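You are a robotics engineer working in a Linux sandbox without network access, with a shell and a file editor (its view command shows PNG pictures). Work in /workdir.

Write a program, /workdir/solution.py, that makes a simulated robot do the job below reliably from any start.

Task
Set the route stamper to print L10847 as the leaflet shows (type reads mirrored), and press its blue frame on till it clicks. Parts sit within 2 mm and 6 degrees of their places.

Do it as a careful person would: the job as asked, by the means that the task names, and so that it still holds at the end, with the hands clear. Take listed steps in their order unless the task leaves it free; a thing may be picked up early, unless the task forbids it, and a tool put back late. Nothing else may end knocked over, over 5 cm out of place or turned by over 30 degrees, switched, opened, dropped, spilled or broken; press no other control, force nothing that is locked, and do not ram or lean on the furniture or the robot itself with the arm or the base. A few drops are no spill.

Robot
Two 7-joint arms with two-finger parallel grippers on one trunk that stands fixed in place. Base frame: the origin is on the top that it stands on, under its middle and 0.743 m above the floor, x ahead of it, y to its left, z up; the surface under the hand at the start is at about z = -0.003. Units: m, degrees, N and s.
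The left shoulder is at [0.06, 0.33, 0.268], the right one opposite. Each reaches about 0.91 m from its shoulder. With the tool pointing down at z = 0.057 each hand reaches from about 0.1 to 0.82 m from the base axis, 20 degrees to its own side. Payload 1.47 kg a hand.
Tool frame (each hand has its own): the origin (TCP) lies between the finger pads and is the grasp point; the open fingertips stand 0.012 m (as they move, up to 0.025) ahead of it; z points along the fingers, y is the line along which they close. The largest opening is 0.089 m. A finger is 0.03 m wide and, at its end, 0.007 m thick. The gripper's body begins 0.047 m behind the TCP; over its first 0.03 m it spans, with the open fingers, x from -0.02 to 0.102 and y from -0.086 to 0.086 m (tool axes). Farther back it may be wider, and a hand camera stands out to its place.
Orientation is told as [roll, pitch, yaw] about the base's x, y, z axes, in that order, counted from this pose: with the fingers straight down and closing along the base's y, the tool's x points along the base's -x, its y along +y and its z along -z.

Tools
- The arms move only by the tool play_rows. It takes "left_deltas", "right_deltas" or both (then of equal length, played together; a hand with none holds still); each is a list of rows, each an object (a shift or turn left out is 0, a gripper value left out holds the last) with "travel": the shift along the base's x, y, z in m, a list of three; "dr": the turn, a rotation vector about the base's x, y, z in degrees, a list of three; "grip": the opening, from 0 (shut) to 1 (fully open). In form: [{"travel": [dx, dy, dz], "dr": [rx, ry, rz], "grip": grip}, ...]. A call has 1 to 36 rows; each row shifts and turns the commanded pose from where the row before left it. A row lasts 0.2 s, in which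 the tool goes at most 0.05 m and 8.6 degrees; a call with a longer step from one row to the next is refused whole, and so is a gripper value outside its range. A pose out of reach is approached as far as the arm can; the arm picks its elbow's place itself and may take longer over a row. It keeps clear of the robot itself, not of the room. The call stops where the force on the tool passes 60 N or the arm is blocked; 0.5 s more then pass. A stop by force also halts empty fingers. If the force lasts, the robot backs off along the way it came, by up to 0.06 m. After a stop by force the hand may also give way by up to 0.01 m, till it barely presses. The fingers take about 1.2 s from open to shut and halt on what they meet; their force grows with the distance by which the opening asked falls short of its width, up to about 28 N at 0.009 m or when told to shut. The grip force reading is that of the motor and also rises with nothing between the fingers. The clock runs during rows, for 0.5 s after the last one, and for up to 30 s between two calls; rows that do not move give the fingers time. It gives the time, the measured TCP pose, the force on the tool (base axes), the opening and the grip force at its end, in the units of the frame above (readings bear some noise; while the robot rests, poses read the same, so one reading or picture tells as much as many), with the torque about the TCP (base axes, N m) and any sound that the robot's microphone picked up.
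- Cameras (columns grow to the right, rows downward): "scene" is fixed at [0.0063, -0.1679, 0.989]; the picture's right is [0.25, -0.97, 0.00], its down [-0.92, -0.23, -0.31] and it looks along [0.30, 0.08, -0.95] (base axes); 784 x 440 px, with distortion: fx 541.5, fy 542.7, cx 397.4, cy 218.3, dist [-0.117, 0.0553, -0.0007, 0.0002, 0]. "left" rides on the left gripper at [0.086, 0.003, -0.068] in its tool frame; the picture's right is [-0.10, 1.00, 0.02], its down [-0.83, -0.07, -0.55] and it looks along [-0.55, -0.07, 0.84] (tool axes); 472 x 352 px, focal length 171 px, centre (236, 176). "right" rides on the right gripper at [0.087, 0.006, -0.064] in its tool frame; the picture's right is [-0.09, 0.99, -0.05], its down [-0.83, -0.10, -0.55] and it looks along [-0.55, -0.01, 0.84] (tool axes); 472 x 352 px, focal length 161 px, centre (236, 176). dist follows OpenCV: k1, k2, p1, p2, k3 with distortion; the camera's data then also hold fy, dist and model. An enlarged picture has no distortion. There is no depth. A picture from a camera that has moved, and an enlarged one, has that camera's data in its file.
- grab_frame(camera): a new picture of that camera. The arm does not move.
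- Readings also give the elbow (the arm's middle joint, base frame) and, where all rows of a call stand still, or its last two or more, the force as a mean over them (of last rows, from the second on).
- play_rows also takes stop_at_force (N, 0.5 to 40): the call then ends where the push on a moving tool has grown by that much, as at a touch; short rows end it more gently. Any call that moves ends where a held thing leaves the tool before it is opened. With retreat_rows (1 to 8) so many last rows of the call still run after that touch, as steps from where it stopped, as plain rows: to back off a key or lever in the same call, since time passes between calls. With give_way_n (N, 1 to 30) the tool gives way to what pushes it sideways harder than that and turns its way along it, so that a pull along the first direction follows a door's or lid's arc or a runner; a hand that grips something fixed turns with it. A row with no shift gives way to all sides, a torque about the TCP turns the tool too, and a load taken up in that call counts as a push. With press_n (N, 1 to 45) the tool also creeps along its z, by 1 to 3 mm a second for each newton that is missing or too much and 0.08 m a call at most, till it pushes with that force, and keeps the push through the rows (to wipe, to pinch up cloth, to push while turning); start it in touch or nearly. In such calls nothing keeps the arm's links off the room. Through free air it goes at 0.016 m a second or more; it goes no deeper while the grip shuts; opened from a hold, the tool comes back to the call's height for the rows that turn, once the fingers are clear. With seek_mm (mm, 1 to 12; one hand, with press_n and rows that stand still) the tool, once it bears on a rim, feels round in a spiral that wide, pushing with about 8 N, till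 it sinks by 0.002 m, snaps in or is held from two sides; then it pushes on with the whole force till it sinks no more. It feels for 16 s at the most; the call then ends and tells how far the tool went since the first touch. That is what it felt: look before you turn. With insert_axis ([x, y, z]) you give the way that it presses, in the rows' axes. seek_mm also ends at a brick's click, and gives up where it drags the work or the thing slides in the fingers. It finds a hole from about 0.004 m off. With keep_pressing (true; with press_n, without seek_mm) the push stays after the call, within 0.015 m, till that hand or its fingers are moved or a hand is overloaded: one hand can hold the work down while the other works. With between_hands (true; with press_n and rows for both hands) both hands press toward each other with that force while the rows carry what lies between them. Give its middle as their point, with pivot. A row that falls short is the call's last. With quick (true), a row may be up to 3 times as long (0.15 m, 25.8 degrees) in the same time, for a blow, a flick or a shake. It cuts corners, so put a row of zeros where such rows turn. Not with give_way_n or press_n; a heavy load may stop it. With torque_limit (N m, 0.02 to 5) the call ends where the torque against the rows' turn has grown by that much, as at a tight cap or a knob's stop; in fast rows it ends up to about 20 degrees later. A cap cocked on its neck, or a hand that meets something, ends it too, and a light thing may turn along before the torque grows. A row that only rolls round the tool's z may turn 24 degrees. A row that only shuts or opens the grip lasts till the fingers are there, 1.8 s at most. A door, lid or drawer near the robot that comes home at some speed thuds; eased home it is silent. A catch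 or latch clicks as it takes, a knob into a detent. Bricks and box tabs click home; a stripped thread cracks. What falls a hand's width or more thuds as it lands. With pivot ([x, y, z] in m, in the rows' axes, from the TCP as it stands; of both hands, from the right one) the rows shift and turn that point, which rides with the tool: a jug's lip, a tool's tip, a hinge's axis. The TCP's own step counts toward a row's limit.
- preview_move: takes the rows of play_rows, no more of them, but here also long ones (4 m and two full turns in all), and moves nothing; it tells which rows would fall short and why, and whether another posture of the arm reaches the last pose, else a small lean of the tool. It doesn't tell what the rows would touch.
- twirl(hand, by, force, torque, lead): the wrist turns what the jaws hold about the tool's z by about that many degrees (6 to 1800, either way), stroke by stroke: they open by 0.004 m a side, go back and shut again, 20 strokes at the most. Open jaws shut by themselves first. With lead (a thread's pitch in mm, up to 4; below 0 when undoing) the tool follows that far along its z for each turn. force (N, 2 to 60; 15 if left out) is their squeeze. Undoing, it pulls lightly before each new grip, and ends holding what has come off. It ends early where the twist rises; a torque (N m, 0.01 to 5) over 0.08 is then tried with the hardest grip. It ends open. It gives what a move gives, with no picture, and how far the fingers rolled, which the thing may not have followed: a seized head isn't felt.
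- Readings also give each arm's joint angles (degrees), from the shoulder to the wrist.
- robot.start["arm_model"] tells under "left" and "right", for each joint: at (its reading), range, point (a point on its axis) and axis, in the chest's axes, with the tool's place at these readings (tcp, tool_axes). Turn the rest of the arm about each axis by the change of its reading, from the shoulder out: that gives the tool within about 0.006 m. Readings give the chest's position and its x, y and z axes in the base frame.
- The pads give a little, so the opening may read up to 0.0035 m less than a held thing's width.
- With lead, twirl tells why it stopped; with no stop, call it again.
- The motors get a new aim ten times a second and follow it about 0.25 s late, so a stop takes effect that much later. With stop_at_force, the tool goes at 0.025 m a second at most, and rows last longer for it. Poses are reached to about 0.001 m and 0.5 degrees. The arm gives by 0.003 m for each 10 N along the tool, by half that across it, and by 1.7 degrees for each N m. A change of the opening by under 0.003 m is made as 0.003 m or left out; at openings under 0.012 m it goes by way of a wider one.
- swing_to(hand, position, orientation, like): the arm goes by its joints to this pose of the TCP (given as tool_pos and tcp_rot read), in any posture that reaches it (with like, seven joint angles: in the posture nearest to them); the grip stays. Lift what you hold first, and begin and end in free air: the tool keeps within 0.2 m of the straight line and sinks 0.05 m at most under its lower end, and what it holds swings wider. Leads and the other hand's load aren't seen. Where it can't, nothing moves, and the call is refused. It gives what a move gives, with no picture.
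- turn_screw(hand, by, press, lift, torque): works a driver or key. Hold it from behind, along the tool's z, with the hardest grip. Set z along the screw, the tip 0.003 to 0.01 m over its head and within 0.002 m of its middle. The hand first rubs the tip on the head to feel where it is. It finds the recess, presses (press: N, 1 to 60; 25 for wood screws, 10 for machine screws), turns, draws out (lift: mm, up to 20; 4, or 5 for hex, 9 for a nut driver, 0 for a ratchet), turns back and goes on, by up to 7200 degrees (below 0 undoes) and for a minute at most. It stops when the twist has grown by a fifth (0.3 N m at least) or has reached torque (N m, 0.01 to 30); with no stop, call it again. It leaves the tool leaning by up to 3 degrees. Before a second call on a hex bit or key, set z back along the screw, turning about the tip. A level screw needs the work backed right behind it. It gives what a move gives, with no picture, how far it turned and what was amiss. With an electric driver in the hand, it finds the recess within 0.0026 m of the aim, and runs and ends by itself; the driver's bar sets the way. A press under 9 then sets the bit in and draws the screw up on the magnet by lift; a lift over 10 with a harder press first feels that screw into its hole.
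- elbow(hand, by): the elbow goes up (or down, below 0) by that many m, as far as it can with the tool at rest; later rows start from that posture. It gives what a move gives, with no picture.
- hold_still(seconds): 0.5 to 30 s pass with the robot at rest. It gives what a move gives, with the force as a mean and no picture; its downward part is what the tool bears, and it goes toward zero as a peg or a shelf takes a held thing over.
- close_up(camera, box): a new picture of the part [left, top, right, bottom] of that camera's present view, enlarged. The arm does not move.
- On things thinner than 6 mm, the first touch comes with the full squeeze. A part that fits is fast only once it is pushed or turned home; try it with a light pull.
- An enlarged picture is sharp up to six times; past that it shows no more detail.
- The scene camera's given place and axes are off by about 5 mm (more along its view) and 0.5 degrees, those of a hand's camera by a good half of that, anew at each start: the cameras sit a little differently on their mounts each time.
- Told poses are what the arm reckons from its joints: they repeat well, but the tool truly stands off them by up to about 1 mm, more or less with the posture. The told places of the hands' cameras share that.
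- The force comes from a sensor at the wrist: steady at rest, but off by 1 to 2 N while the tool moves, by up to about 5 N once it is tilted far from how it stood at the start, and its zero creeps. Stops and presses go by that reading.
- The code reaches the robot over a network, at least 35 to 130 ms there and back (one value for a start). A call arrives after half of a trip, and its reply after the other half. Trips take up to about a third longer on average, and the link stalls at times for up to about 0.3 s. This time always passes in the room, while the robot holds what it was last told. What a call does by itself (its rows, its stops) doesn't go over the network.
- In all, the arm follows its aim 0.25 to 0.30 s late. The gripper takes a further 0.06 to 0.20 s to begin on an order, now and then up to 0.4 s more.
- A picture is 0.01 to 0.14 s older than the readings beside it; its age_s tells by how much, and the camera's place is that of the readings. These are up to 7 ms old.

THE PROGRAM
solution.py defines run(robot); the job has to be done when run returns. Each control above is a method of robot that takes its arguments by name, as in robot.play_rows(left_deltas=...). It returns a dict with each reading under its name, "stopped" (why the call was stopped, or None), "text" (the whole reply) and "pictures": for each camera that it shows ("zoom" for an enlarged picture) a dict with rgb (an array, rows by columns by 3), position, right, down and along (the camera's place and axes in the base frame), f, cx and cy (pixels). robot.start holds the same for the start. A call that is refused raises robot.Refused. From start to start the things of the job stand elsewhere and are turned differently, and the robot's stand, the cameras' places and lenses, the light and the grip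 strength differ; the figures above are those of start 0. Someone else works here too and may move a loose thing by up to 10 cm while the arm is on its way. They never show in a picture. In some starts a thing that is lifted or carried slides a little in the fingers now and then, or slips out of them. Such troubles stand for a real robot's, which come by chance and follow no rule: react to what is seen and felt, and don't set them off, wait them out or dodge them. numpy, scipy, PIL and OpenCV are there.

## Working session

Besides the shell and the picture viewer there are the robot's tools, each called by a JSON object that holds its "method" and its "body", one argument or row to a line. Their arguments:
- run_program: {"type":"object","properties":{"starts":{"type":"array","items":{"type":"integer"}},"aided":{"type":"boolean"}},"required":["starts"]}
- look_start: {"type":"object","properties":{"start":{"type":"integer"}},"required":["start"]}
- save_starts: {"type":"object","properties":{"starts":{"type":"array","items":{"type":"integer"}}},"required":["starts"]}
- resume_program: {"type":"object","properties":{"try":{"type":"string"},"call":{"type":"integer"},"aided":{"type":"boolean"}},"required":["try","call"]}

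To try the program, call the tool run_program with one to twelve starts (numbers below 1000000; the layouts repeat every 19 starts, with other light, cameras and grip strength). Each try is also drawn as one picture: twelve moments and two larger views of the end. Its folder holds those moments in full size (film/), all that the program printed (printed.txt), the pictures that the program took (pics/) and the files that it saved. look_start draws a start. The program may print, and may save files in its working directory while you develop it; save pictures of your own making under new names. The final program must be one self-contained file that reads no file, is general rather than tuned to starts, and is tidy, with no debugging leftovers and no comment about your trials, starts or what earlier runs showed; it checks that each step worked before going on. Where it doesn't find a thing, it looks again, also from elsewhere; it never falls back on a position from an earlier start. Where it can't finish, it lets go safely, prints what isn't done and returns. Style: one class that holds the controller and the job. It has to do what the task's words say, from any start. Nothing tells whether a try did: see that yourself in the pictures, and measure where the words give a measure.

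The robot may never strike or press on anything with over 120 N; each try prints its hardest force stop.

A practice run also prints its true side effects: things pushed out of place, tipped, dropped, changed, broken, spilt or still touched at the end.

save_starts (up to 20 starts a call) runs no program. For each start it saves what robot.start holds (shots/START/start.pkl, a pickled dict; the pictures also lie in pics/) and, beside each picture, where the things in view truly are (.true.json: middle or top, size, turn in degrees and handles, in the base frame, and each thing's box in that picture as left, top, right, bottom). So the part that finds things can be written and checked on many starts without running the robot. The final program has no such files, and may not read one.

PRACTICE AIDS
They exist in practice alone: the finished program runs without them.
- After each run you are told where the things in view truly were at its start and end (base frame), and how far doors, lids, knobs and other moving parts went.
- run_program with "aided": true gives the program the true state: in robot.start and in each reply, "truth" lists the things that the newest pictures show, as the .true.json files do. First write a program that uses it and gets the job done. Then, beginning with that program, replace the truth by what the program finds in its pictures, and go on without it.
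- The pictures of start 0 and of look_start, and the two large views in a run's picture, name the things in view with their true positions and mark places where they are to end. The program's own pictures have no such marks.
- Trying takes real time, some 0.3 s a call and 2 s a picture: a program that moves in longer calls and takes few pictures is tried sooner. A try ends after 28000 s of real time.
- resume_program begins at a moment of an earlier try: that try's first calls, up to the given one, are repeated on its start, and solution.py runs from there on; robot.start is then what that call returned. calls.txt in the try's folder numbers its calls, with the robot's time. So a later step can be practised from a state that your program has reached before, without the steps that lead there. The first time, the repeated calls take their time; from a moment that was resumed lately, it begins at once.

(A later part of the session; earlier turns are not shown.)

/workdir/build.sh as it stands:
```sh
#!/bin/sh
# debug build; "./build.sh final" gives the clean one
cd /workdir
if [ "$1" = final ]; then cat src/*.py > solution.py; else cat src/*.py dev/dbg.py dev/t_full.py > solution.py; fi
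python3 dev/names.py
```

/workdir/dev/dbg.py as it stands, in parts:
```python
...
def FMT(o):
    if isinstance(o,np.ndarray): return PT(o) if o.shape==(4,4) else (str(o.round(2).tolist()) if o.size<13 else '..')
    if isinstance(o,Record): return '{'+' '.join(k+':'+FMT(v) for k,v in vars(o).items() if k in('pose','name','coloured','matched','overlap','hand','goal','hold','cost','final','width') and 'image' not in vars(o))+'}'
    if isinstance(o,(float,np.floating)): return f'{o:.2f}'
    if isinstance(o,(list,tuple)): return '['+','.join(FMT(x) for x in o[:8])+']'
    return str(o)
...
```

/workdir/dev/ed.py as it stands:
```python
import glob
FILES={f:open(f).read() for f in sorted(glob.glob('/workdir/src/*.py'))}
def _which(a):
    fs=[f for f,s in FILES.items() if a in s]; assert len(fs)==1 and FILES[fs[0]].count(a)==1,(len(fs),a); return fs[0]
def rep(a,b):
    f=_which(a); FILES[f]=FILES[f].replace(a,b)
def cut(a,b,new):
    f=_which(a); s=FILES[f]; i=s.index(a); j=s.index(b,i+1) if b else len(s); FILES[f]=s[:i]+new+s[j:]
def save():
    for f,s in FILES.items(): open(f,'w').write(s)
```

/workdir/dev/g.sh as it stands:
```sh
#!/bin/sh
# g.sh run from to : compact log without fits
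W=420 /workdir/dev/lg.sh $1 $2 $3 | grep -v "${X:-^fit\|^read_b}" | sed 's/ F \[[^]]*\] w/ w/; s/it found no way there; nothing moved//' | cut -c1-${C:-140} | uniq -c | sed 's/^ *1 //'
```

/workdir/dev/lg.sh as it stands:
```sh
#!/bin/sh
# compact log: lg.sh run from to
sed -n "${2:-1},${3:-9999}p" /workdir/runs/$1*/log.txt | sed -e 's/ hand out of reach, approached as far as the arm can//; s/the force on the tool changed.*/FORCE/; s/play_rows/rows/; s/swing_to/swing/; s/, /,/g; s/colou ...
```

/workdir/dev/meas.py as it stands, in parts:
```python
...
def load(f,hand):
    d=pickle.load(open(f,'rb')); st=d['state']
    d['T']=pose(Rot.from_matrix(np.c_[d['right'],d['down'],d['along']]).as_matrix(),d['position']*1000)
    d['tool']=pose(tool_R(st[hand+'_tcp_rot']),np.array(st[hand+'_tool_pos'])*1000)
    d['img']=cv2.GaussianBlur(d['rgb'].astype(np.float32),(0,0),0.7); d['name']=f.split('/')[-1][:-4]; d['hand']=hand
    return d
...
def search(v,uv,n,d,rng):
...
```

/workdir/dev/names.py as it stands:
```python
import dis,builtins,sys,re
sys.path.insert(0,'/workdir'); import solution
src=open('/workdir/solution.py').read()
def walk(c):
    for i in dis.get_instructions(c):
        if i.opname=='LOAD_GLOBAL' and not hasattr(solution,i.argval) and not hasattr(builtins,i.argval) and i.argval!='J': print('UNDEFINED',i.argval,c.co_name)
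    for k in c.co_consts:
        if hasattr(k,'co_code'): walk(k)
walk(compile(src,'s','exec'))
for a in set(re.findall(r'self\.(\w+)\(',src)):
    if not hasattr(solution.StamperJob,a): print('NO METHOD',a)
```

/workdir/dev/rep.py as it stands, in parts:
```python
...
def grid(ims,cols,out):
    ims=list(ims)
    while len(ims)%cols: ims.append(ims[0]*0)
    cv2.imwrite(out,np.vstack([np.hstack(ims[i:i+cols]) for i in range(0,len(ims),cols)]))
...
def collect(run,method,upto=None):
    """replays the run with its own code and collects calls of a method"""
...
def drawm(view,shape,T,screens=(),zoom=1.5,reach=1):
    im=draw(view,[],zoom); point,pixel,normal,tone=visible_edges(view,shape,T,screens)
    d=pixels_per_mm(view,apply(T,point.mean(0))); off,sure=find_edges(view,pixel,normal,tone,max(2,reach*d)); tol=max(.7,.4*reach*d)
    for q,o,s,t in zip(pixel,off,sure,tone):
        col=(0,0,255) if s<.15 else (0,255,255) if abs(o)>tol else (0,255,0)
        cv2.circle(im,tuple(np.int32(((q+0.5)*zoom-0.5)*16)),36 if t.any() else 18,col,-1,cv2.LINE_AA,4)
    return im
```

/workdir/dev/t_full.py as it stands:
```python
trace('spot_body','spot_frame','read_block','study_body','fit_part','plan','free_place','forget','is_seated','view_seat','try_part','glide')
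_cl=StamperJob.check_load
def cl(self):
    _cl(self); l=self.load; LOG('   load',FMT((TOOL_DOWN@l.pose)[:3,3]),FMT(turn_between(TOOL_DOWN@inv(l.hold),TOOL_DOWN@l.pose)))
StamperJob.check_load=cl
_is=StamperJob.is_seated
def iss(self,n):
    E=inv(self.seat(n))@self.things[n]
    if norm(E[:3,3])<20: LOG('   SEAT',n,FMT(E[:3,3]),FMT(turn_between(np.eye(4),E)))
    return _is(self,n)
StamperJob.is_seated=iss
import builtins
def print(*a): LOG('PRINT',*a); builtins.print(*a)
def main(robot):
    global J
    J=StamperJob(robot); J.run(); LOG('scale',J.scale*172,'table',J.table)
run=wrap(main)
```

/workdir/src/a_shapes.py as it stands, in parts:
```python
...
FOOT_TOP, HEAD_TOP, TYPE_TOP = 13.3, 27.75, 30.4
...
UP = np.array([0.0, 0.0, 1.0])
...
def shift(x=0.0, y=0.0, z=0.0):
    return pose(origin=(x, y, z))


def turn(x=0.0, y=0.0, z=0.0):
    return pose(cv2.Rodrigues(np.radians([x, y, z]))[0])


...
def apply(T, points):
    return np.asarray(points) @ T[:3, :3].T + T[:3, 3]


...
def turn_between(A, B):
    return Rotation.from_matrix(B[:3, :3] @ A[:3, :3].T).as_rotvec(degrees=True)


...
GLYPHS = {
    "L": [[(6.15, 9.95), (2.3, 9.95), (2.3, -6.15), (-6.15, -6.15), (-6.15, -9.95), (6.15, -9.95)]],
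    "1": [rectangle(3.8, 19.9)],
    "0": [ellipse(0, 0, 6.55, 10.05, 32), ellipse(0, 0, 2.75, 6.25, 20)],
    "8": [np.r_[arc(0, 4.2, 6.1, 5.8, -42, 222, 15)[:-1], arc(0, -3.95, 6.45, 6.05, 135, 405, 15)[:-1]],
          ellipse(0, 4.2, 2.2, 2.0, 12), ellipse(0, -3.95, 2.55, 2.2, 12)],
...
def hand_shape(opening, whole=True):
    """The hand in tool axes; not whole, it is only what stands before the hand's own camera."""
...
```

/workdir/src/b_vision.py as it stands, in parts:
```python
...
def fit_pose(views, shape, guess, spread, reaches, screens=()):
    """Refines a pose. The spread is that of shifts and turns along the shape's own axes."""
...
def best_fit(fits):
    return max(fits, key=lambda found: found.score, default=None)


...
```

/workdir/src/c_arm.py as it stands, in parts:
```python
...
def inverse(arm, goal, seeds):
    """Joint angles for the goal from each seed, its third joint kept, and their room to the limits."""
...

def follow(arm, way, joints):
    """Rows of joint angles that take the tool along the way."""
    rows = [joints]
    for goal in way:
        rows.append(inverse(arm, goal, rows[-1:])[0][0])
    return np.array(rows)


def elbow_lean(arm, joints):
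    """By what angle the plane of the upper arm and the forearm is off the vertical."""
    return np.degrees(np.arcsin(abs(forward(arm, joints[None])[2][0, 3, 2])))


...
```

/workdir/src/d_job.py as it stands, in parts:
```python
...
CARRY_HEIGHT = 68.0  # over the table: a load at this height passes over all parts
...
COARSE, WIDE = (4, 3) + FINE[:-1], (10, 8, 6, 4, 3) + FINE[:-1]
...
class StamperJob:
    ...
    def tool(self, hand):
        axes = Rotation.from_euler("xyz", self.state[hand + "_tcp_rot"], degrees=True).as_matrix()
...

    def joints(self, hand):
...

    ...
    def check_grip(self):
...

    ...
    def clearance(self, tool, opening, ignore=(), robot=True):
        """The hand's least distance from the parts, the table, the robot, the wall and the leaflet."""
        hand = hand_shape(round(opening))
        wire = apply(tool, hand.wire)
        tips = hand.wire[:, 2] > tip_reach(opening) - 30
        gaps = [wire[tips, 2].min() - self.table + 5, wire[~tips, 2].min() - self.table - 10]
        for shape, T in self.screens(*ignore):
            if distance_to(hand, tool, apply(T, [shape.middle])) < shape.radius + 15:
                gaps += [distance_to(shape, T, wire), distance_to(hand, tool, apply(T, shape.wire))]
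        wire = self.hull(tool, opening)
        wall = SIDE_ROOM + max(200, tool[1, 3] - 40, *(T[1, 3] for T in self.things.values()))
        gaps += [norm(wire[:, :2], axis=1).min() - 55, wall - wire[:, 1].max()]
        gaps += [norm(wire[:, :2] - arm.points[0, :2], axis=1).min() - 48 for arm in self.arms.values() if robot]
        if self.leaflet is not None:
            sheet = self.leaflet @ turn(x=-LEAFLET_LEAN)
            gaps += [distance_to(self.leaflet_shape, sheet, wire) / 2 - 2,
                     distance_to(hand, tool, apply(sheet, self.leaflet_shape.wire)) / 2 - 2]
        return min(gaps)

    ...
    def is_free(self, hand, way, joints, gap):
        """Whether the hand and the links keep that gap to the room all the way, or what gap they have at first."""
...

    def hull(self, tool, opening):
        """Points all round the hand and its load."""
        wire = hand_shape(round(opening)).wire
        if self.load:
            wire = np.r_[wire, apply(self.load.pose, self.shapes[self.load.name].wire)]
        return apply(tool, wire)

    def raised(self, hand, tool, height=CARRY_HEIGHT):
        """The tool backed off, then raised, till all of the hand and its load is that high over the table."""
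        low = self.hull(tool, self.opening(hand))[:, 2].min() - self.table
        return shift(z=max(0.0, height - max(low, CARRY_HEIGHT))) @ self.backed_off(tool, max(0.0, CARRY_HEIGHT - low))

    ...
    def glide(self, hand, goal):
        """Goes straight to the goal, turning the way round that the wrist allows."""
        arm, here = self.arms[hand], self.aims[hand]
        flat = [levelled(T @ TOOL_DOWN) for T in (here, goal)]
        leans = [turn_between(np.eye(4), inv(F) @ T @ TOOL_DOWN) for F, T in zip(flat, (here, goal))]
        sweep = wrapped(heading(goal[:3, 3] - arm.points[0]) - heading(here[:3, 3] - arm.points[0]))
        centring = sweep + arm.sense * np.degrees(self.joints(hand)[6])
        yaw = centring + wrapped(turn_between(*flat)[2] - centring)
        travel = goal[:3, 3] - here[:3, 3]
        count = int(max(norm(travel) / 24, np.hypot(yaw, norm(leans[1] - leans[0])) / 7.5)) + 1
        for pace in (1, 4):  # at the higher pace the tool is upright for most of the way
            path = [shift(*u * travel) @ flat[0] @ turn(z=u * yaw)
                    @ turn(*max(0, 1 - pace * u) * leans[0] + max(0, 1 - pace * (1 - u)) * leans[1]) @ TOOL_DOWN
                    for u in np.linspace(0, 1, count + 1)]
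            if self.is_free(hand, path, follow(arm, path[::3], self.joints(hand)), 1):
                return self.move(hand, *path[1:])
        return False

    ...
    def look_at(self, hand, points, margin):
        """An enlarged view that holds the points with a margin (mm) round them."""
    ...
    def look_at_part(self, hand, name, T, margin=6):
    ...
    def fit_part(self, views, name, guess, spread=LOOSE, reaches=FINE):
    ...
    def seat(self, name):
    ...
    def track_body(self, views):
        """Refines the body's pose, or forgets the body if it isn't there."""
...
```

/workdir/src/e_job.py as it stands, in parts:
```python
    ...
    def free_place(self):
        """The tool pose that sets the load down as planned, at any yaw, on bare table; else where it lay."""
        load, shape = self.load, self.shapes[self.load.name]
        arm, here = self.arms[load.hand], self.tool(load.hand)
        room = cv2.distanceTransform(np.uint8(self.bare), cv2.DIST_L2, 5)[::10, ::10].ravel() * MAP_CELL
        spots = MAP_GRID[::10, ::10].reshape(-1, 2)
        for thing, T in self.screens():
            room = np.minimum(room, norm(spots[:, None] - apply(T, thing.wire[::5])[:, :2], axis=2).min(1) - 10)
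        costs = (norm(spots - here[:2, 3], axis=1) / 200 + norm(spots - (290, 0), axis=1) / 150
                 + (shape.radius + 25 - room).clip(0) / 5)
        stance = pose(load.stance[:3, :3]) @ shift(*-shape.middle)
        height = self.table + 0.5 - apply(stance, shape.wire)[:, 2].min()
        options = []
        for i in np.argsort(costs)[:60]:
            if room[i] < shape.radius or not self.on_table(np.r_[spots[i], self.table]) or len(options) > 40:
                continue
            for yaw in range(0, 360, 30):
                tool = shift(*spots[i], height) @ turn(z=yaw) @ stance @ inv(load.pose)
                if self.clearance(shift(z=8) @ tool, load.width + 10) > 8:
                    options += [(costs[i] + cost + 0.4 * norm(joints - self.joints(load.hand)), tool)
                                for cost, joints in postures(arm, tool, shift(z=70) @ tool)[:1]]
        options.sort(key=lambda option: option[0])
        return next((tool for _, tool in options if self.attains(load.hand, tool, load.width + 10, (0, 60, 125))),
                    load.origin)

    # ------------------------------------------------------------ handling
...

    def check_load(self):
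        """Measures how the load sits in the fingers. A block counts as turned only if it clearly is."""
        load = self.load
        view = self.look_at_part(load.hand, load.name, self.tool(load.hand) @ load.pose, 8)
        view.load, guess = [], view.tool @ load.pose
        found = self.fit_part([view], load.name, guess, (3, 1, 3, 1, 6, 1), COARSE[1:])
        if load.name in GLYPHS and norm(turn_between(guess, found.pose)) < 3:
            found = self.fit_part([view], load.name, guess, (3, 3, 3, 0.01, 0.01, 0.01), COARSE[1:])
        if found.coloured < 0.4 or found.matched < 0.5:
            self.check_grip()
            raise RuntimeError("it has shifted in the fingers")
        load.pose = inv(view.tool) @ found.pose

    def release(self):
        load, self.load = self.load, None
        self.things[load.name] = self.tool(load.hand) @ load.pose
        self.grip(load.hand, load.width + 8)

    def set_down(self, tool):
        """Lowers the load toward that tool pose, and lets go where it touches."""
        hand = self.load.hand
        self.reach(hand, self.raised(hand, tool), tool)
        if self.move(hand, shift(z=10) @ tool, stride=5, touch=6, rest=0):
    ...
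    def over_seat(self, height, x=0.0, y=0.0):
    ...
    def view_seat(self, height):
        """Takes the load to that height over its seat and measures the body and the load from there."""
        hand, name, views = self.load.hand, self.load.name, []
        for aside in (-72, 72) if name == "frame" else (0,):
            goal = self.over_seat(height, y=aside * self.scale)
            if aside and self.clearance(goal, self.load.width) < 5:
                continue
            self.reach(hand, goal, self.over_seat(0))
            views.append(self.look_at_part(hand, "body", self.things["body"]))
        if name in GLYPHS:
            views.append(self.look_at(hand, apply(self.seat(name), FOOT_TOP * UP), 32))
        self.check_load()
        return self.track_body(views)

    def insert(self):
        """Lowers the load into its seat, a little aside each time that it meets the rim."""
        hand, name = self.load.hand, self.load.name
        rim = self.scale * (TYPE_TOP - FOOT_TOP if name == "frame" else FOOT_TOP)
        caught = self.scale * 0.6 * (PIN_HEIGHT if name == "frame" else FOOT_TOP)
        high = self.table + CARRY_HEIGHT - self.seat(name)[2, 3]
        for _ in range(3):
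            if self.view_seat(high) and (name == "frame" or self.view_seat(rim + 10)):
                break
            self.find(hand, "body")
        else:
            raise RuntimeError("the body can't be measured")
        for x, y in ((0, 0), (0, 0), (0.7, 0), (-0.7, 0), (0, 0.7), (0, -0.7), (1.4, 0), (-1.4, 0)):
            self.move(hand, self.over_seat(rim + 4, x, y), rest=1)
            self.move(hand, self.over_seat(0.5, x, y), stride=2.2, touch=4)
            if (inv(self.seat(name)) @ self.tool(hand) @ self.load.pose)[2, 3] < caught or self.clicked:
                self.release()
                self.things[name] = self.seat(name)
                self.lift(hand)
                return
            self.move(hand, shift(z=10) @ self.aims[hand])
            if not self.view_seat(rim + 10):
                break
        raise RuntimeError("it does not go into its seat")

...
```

View /workdir/runs/034_start115/film.png

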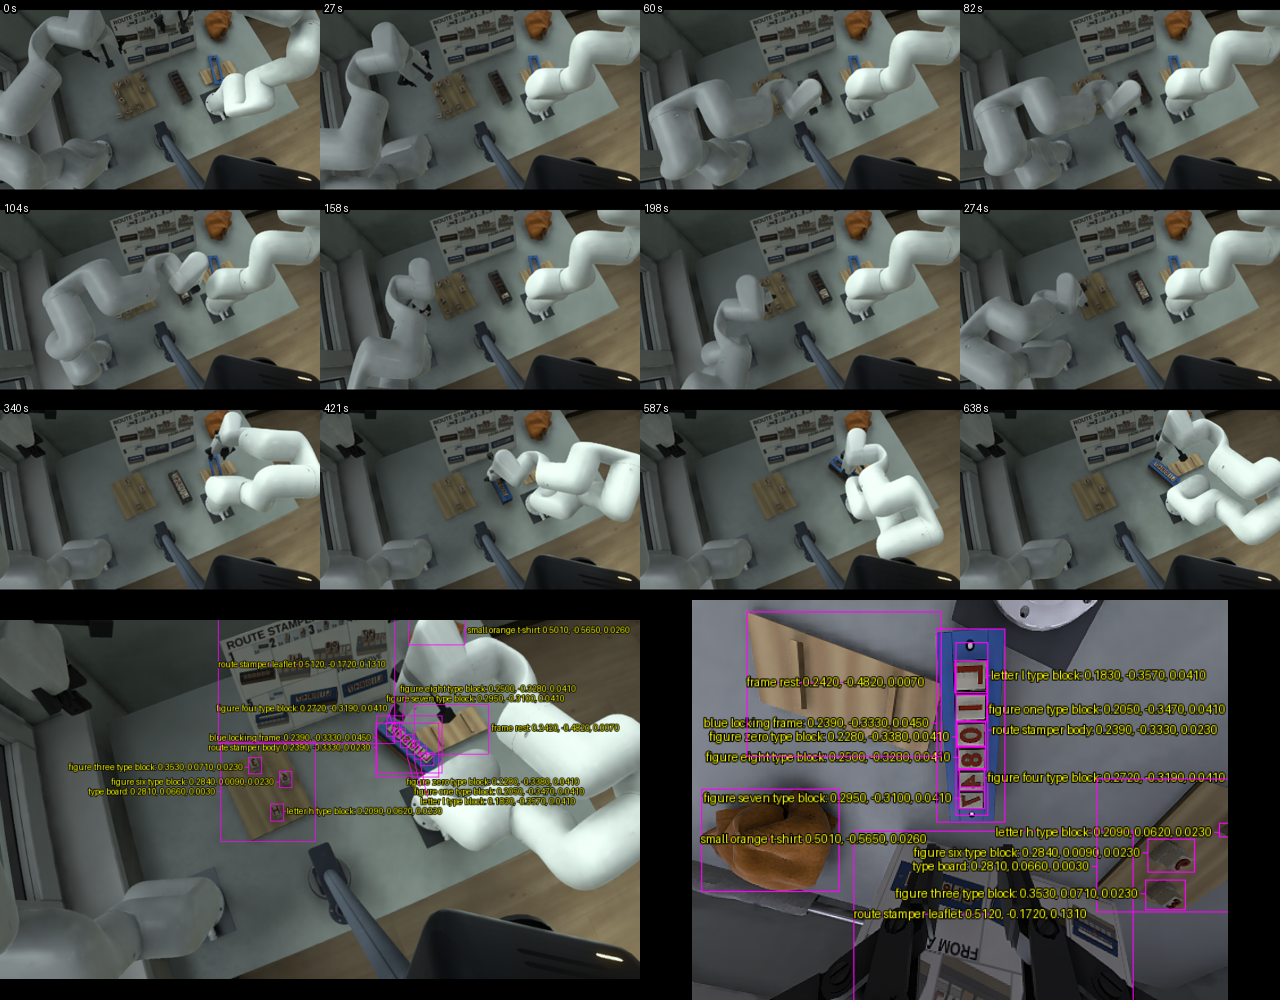

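```bash
cd /workdir && n=$(grep -n "^plan frame" runs/034_start115/log.txt | head -1 | cut -d: -f1); X="^read_b\|^fit [^fb]\|^glide" C=125 dev/g.sh 034_start115 $n 540; python3 - <<'E'
import pickle,numpy as np
st,log=pickle.load(open('/workdir/runs/034_start115/rec.pkl','rb'))
last=None
for i in range(405,510):
    o=log[i][2]
    if isinstance(o,dict):
        for t in o.get('truth') or []:
            if t['name'].startswith('blue') and log[i][0]=='close_up':
                s=(t['centre'],t['yaw'],t['tilt'],t['foot_top_z'])
                if s!=last: print(i+1,*s)
                last=s
E
```

```text
plan frame -> {hold:(-45.0,0.0,23.2) yaw 180.0 tilt 180.0 width:55.57 cost:5.52 hand:right name:frame}
 [386] rows right 332.2 [0.3091,-0.3199,0.2693] [0.0,8.2,-62.8] [-2,-43,-1,146,6,82,-122] w 0.0669 
 [387] swing right 335.4 [0.2811,-0.4248,0.1451] [0.3,-6.7,162.4] [-22,-36,0,162,-1,61,-4] w 0.0669 
 [388] rows right 337.0 [0.2809,-0.425,0.0812] [0.3,-6.7,162.5] [-22,-26,0,167,-1,45,-4] w 0.0669 
fit frame -> {(237.6,-412.1,10.8) yaw 163.9 tilt 0.0 c:0.35 m:0.35}
      2 fit frame -> {(236.2,-411.6,11.6) yaw 162.4 tilt 7.2 c:0.77 m:0.77}
fit frame -> {(237.4,-412.2,11.0) yaw 163.9 tilt 3.0 c:0.41 m:0.41}
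fit frame -> {(237.0,-412.8,10.6) yaw 162.8 tilt 0.0 c:0.36 m:0.36}
plan frame -> {hold:(-45.0,0.0,23.2) yaw 180.0 tilt 180.0 width:55.57 cost:3.93 hand:right name:frame}
is_seated frame -> False
 [396] rows right 340.0 [0.281,-0.425,0.0812] [0.3,-6.7,162.5] [-22,-26,0,167,-1,45,-4] w 0.0669 
 [397] rows right 341.4 [0.2815,-0.4263,0.0879] [-0.2,-7.2,162.6] [-22,-26,-1,166,-1,47,-5] w 0.0669 
 [398] rows right 345.5 [0.2817,-0.4256,0.0291] [-0.2,-7.2,162.6] [-22,-13,-1,169,-1,31,-5] w 0.0669 
fit frame -> {(241.1,-412.9,16.4) yaw 162.6 tilt 0.0 c:0.30 m:0.30}
      2 fit frame -> {(236.2,-411.3,11.5) yaw 162.4 tilt 7.1 c:0.90 m:0.90}
fit frame -> {(239.9,-412.9,15.6) yaw 162.9 tilt 0.6 c:0.31 m:0.31}
fit frame -> {(240.0,-412.7,15.0) yaw 162.5 tilt 0.0 c:0.24 m:0.24}
 [400] rows right 348.1 [0.2818,-0.4256,0.0292] [-0.2,-7.2,162.6] [-22,-13,-1,169,-1,31,-4] w 0.0557 
 [401] rows right 349.8 [0.2814,-0.4252,0.0968] [-0.2,-7.2,162.6] [-22,-28,-1,166,-1,50,-5] w 0.0557 
 [402] rows right 353.7 [0.2609,-0.1019,0.0908] [0.0,0.1,-178.0] [15,-22,36,160,20,39,32] w 0.0561 
 [404] rows right 356.3 [0.2659,-0.2557,0.0909] [0.1,0.1,-178.0] [7,-43,18,176,16,47,7] w 0.0561 
fit frame -> {(220.2,-257.9,65.1) yaw -177.4 tilt 2.7 c:0.53 m:0.53}
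 load [45.84,0.49,-25.52] [1.01,2.42,0.52]
fit body -> {(218.2,-180.1,39.2) yaw -178.0 tilt 0.0 c:0.83 m:0.82}
view_seat -> True
 [407] rows right 358.2 [0.2648,-0.1788,0.0851] [-1.2,-2.4,-178.4] [13,-30,26,168,22,43,17] w 0.0561 
 [408] rows right 360.4 [0.2654,-0.1785,0.0727] [-1.1,-2.8,-178.3] [13,-27,26,169,22,39,17] w 0.0561 stopped in row 8 (right 
 [410] rows right 363.1 [0.2646,-0.1789,0.083] [-0.9,-2.3,-178.3] [13,-30,26,168,22,42,18] w 0.0561 
 [411] rows right 364.0 [0.2653,-0.1792,0.0912] [-0.9,-2.3,-178.3] [13,-31,25,168,22,44,18] w 0.0561 
 [412] rows right 365.9 [0.2624,-0.102,0.0909] [-1.4,-2.5,-178.8] [15,-20,34,159,22,41,29] w 0.0561 
 [414] rows right 368.5 [0.2678,-0.2561,0.091] [-1.3,-2.5,-178.8] [6,-40,15,174,15,48,6] w 0.0561 
fit frame -> {(221.6,-256.7,69.3) yaw -178.7 tilt 2.4 c:0.60 m:0.60}
 load [45.16,0.15,-23.66] [-0.28,0.67,0.06]
fit body -> {(218.3,-179.9,39.5) yaw -178.0 tilt 0.0 c:0.77 m:0.80}
view_seat -> True
 [417] rows right 370.4 [0.2632,-0.1781,0.0844] [0.2,-0.7,-178.4] [14,-31,27,169,21,42,20] w 0.0561 
 [418] rows right 372.6 [0.2642,-0.1778,0.0728] [0.3,-1.0,-178.4] [14,-28,28,170,21,38,20] w 0.0561 stopped in row 8 (right h
 [420] rows right 375.2 [0.2632,-0.1785,0.0827] [0.1,-0.4,-177.9] [15,-31,27,170,21,41,20] w 0.0561 
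 [421] rows right 376.2 [0.2633,-0.1788,0.0901] [0.0,-0.4,-178.0] [15,-33,26,169,21,43,20] w 0.0561 
 [422] rows right 378.1 [0.2606,-0.1013,0.0907] [0.2,-0.4,-178.0] [15,-21,36,160,20,40,32] w 0.0561 
 [424] rows right 380.6 [0.2664,-0.2547,0.0904] [0.1,-0.8,-178.4] [8,-41,16,175,14,47,8] w 0.0561 
fit frame -> {(221.0,-256.3,68.5) yaw -178.4 tilt 1.8 c:0.59 m:0.59}
 load [45.24,0.02,-22.41] [-0.58,-0.99,0.02]
fit body -> {(218.2,-180.0,39.2) yaw -178.0 tilt 0.0 c:0.86 m:0.84}
view_seat -> True
 [427] rows right 382.6 [0.2622,-0.1781,0.084] [0.5,0.9,-178.0] [16,-32,27,170,20,40,22] w 0.0561 
 [428] rows right 384.8 [0.2631,-0.1786,0.072] [0.5,0.5,-178.0] [15,-29,27,171,20,37,21] w 0.0561 stopped in row 8 (right han
 [430] rows right 387.4 [0.2626,-0.179,0.0822] [0.8,0.9,-178.0] [16,-32,27,170,20,40,22] w 0.0561 
 [431] rows right 388.4 [0.2624,-0.1786,0.0913] [0.8,1.0,-178.0] [16,-34,26,170,20,43,22] w 0.0561 
 [432] rows right 390.2 [0.2601,-0.101,0.0906] [0.4,1.2,-178.1] [16,-22,36,161,19,38,34] w 0.0561 
 [434] rows right 392.9 [0.2649,-0.2549,0.0906] [0.5,1.2,-178.1] [10,-44,16,177,14,46,9] w 0.0561 
fit frame -> {(220.4,-257.1,68.5) yaw -178.0 tilt 1.4 c:0.59 m:0.59}
 load [45.18,0.06,-21.17] [-0.77,-2.63,0.04]
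fit body -> {(218.3,-180.0,39.3) yaw -178.0 tilt 0.0 c:0.87 m:0.84}
view_seat -> True
 [437] rows right 394.8 [0.2627,-0.1781,0.0846] [0.6,2.6,-178.1] [17,-34,27,171,20,39,23] w 0.0561 
 [438] rows right 397.1 [0.2628,-0.1773,0.0719] [0.8,2.6,-178.1] [17,-30,28,172,20,35,23] w 0.0557 stopped in row 8 (right ha
 [440] rows right 399.7 [0.2626,-0.1782,0.0823] [0.8,2.6,-178.1] [17,-33,27,172,20,38,23] w 0.0557 
 [441] rows right 400.6 [0.2624,-0.1777,0.0906] [0.8,2.7,-178.1] [17,-35,27,171,19,41,23] w 0.0557 
 [442] rows right 402.4 [0.26,-0.1008,0.0909] [0.8,2.6,-178.1] [17,-23,37,161,18,38,35] w 0.0557 
 [444] rows right 405.0 [0.2657,-0.2544,0.0908] [0.8,2.7,-178.1] [11,-46,16,178,14,45,11] w 0.0557 
fit frame -> {(221.8,-256.4,69.3) yaw -178.1 tilt 2.2 c:0.57 m:0.57}
 load [44.54,0.0,-19.14] [-0.59,-4.86,0.0]
406 [0.225, -0.258, 0.07] -177.0 3 [0.061, 0.079]
413 [0.22, -0.103, 0.074] -178.0 3 [0.064, 0.084]
415 [0.226, -0.257, 0.074] -178.0 3 [0.064, 0.084]
423 [0.219, -0.103, 0.074] -178.0 2 [0.065, 0.082]
425 [0.225, -0.256, 0.074] -178.0 2 [0.065, 0.083]
433 [0.219, -0.103, 0.074] -178.0 2 [0.066, 0.082]
435 [0.224, -0.257, 0.074] -178.0 2 [0.066, 0.082]
443 [0.22, -0.103, 0.075] -178.0 3 [0.066, 0.084]
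445 [0.225, -0.256, 0.075] -178.0 3 [0.065, 0.084]
446 [0.225, -0.256, 0.074] -178.0 3 [0.065, 0.084]
453 [0.219, -0.103, 0.074] -178.0 3 [0.064, 0.083]
455 [0.224, -0.256, 0.075] -178.0 3 [0.065, 0.084]
463 [0.218, -0.103, 0.074] -178.0 3 [0.065, 0.083]
465 [0.224, -0.256, 0.074] -178.0 3 [0.065, 0.083]
488 [0.059, -0.552, 0.004] 60.0 0 [-0.001, 0.008]
506 [0.243, -0.102, 0.071] -178.0 27 [0.024, 0.117]
508 [0.248, -0.255, 0.07] -178.0 27 [0.024, 0.116]
```

```bash
cd /workdir && cat > /tmp/t5.py <<'E'
exec(open('/workdir/dev/rep.py').read())
c=[s for s in collect('034_start115','fit_part',510) if s.a[1]=='frame' and s.load]
pickle.dump([(s.i,{k:v for k,v in vars(s.a[0][0]).items()},s.a[2],s.job.scale) for s in c],open('/tmp/loads.pkl','wb'))
ims=[]
for s in (c[0],c[-1]):
    v=s.a[0][0]; sh=s.job.shapes['frame']; g=s.a[2]; held=inv(v.tool)@g; res=[]; t0=time.time()
    for dx,dz,p in product((-5,0,5),(0,4),(-8,0,8)):
        G=v.tool@shift(dx,0,15+dz)@turn(y=p)@shift(z=-15)@held
        f=fit_pose([v],sh,G,(5,1,5,1,8,1),(6,4,3,2,1.2,.7,.5)); res.append(f); print(dx,dz,p,FMT(f))
    print(time.time()-t0)
    ims+=[drawm(v,sh,s.out.pose),drawm(v,sh,best_fit(res).pose)]
grid(ims,2,'/tmp/a.png')
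E
python3 /tmp/t5.py | sed 's/coloured:[0-9.]* //; s/pose://' | head -19
```

```text
-5 0 -8 {(220.6,-257.8,64.9) yaw -177.6 tilt 3.2 matched:0.65}
-5 0 0 {(220.6,-257.8,64.9) yaw -177.6 tilt 3.2 matched:0.65}
-5 0 8 {(218.5,-258.1,64.5) yaw -176.4 tilt 8.1 matched:0.29}
-5 4 -8 {(209.1,-258.6,64.9) yaw -178.5 tilt 14.3 matched:0.35}
-5 4 0 {(220.6,-257.8,64.9) yaw -177.6 tilt 3.2 matched:0.65}
-5 4 8 {(220.6,-257.8,64.9) yaw -177.6 tilt 3.2 matched:0.65}
0 0 -8 {(225.7,-257.7,65.5) yaw -177.4 tilt 2.5 matched:0.85}
0 0 0 {(225.7,-257.7,65.5) yaw -177.4 tilt 2.5 matched:0.85}
0 0 8 {(224.6,-257.8,65.4) yaw -176.6 tilt 7.1 matched:0.39}
0 4 -8 {(225.7,-257.7,65.5) yaw -177.4 tilt 2.5 matched:0.85}
0 4 0 {(225.7,-257.7,65.5) yaw -177.4 tilt 2.5 matched:0.85}
0 4 8 {(220.6,-257.8,64.9) yaw -177.6 tilt 3.2 matched:0.65}
5 0 -8 {(225.7,-257.7,65.5) yaw -177.4 tilt 2.5 matched:0.86}
5 0 0 {(225.7,-257.7,65.5) yaw -177.4 tilt 2.5 matched:0.86}
5 0 8 {(225.7,-257.7,65.5) yaw -177.4 tilt 2.5 matched:0.86}
5 4 -8 {(224.8,-257.0,71.2) yaw -178.0 tilt 2.5 matched:0.44}
5 4 0 {(225.7,-257.7,65.5) yaw -177.4 tilt 2.5 matched:0.86}
5 4 8 {(225.7,-257.7,65.5) yaw -177.4 tilt 2.5 matched:0.86}
0.5237290859222412
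```

View /tmp/a.png

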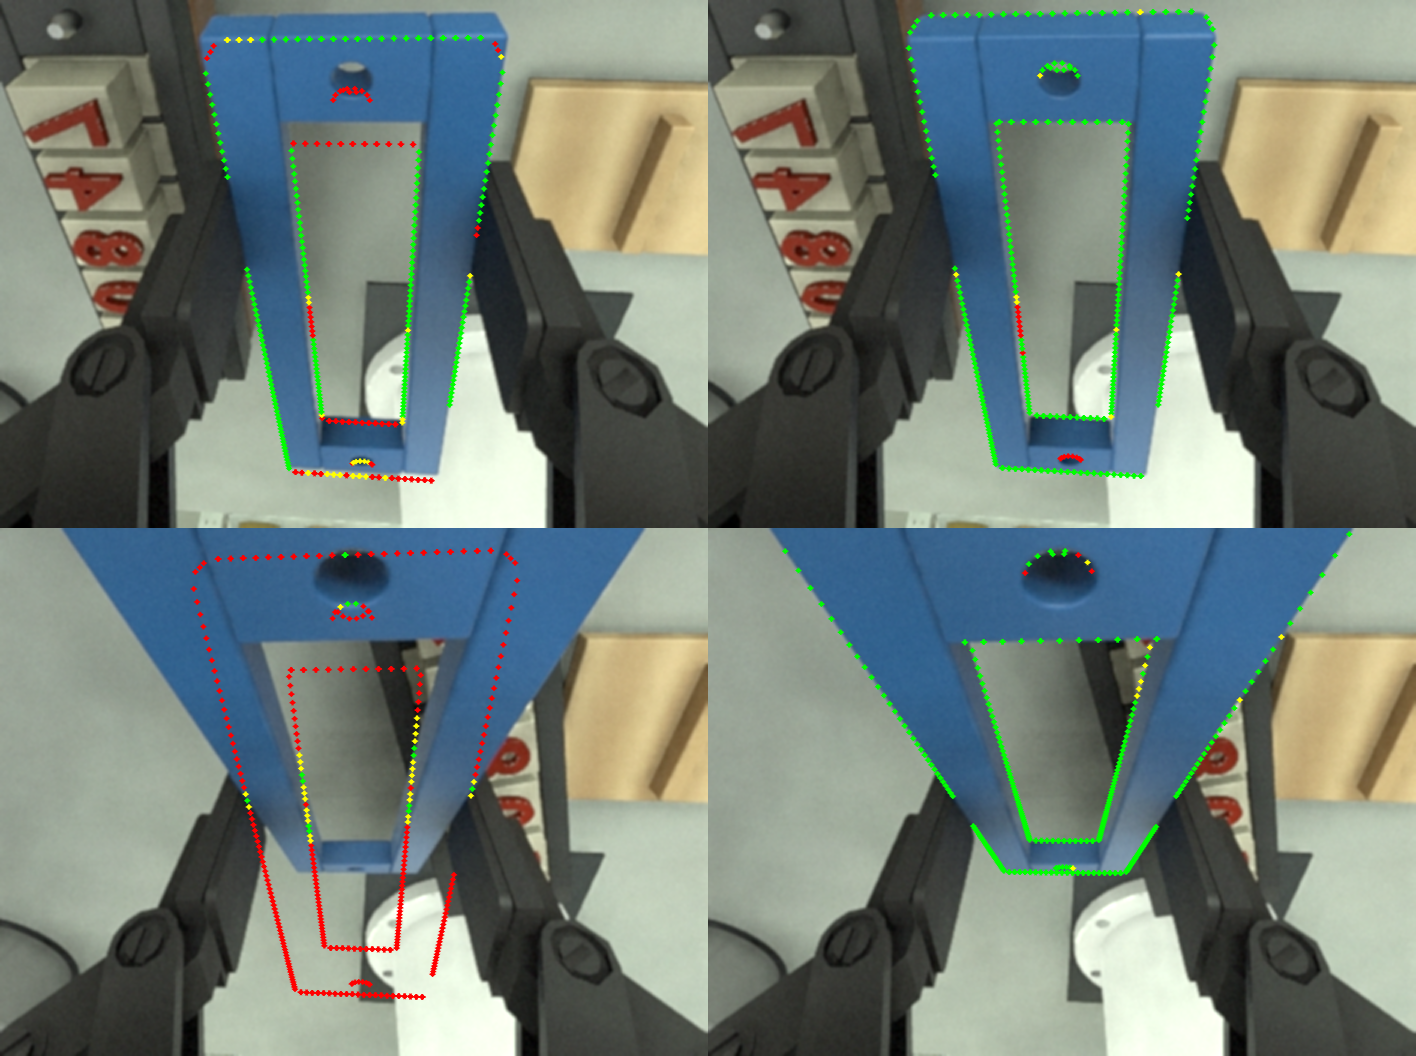

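```bash
cd /workdir && cat > /tmp/e.py <<'E'
exec(open('/workdir/dev/ed.py').read())
cut('    def check_load','    def release','''    def check_load(self):
        """Measures how the load sits in the fingers. It counts as turned or as far slid only if it clearly is."""
        load = self.load
        view = self.look_at_part(load.hand, load.name, self.tool(load.hand) @ load.pose, 8)
        view.load, guess = [], view.tool @ load.pose
        found = self.fit_part([view], load.name, guess, (3, 1, 3, 1, 6, 1), COARSE[1:])
        if load.name in GLYPHS and norm(turn_between(guess, found.pose)) < 3:
            found = self.fit_part([view], load.name, guess, (3, 3, 3, 0.01, 0.01, 0.01), COARSE[1:])
        slides = [view.tool @ shift(x, 0, z + 15) @ turn(y=pitch) @ shift(z=-15) @ load.pose
                  for x, z, pitch in product((-5, 0, 5), (0, 4), (-8, 0, 8))]
        slid = best_fit(fit_pose([view], self.shapes[load.name], slide, (5, 1, 5, 1, 8, 1), (6,) + COARSE)
                        for slide in slides)
        if slid.score > found.score + 0.08:
            found = slid
        seen = found.coloured > 0.4 and found.matched > 0.5
        if seen:
            load.pose = inv(view.tool) @ found.pose
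        if not seen or norm(turn_between(load.pose, inv(load.hold))) > 12:
            self.check_grip()
            raise RuntimeError("it has shifted in the fingers")

''')
rep('''            views.append(self.look_at_part(hand, "body", self.things["body"]))
        if name in GLYPHS:
            views.append(self.look_at(hand, apply(self.seat(name), FOOT_TOP * UP), 32))
        self.check_load()
        return self.track_body(views)
''','''            views.append(self.look_at_part(hand, "body", self.things["body"]))
            self.check_load()
        if name in GLYPHS:
            views.append(self.look_at(hand, apply(self.seat(name), FOOT_TOP * UP), 32))
        return bool(views) and self.track_body(views)
''')
cut('    def hull','    def raised','''    def cargo(self, tool):
        """Points all round the load, if there is one, with room for it to dip about the fingers."""
        points = apply(tool @ self.load.pose, self.shapes[self.load.name].wire) if self.load else tool[None, :3, 3]
        return points - np.outer(0.15 * (norm(points - tool[:3, 3], axis=1) - 30).clip(0), UP)

    def hull(self, tool, opening):
        """Points all round the hand and its load."""
        return np.r_[apply(tool, hand_shape(round(opening)).wire), self.cargo(tool)]

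''')
rep('''        gaps += [norm(wire[:, :2] - arm.points[0, :2], axis=1).min() - 48 for arm in self.arms.values() if robot]
''','''        for base in (arm.points[0, :2] for arm in self.arms.values()):
            gaps.append(norm(self.cargo(tool)[:, :2] - base, axis=1).min() - 68)
            gaps += [norm(wire[:, :2] - base, axis=1).min() - 48] if robot else []
''')
rep('''        high = self.table + CARRY_HEIGHT - self.seat(name)[2, 3]
''','''        high = (self.raised(hand, self.over_seat(0)) - self.over_seat(0))[2, 3]
''')
cut('def follow','def elbow_lean','''def follow(arm, way, joints):
    """Rows of joint angles that take the tool along the way, and their least room to the limits."""
    rows, least = [joints], np.inf
    for goal in way:
        (joints,), (room,) = inverse(arm, goal, rows[-1:])
        rows.append(joints)
        least = min(least, room)
    return np.array(rows), least


''')
rep('''            if self.is_free(hand, path, follow(arm, path[::3], self.joints(hand)), 1):
''','''            joints, room = follow(arm, path[1::2], self.joints(hand))
            if room > -0.05 and self.is_free(hand, path, joints, 1):
''')
rep('''        costs = (norm(spots - here''','''        room[(spots[:, 0] < 130) | (np.abs(spots[:, 1]) > 430)] = 0
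        costs = (norm(spots - here''')
rep('''                    load.origin)
''','''                    load.origin @ inv(load.pose @ load.hold))
''')
save()
E
python3 /tmp/e.py; ./build.sh; X=zzz dev/g.sh 034_start116 372 387 | cut -c1-130; grep -h -B1 "^   load" runs/03[0-4]*/log.txt | grep fit_part | python3 -c "
import sys,re,numpy as np
d={True:[],False:[]}
for l in sys.stdin:
    m=re.search(r'coloured:([\d.]+) matched:([\d.]+)',l); d['frame' in l].append((float(m[1])+3*float(m[2]))/4)
for k,v in d.items(): print(k,len(v),np.percentile(v,[0,2,10,50,90]).round(2))"
```

```text
 [270] swing right 240.3 [0.3897,-0.48,0.5347] [0.1,0.1,-125.1] [-20,-8,-4,73,0,115,-79] w 0.0326 
plan frame -> {hold:(50.4,0.0,26.1) yaw 180.0 tilt 166.0 width:50.31 cost:8.52 hand:left name:frame}
 [277] swing left 246.7 [0.2128,-0.3342,0.144] [0.6,12.6,78.6] [74,38,2,81,6,50,-30] w 0.0326 
 [278] rows left 248.3 [0.2137,-0.3347,0.0871] [0.6,12.8,78.6] [73,42,3,83,6,44,-30] w 0.0318 
fit frame -> {(203.3,-382.3,7.9) yaw 78.9 tilt 0.0 c:0.78 m:0.78}
      3 fit frame -> {(203.3,-382.5,7.8) yaw 78.9 tilt 0.6 c:0.79 m:0.79}
fit frame -> {(203.3,-382.3,7.9) yaw 78.9 tilt 0.0 c:0.78 m:0.78}
plan frame -> {hold:(50.4,0.0,26.1) yaw 180.0 tilt 166.0 width:50.31 cost:7.02 hand:left name:frame}
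is_seated frame -> False
 [286] rows left 254.2 [0.2137,-0.3347,0.0872] [0.6,12.8,78.6] [73,42,3,83,6,44,-30] w 0.0611 
 [287] rows left 255.4 [0.2127,-0.3325,0.0837] [0.0,13.9,78.7] [73,41,3,86,6,40,-30] w 0.0611 
 [288] rows left 258.4 [0.2127,-0.3334,0.0412] [0.0,13.9,78.7] [73,46,4,86,6,36,-31] w 0.0611 ["left: row 12 (row 12: the arm woul
forget frame -> None
PRINT Setback with the frame: the fingers met something.
True 38 [0.53 0.56 0.59 0.85 0.94]
False 392 [0.6  0.68 0.74 0.82 0.89]
```

```bash
cd /workdir && ./build.sh && wc -l src/*.py solution.py && ls runs | tail -3
```

```text
   289 src/a_shapes.py
   297 src/b_vision.py
    93 src/c_arm.py
   634 src/d_job.py
   396 src/e_job.py
  1781 solution.py
  3490 total
034_start124
034_start126
034_start158
```

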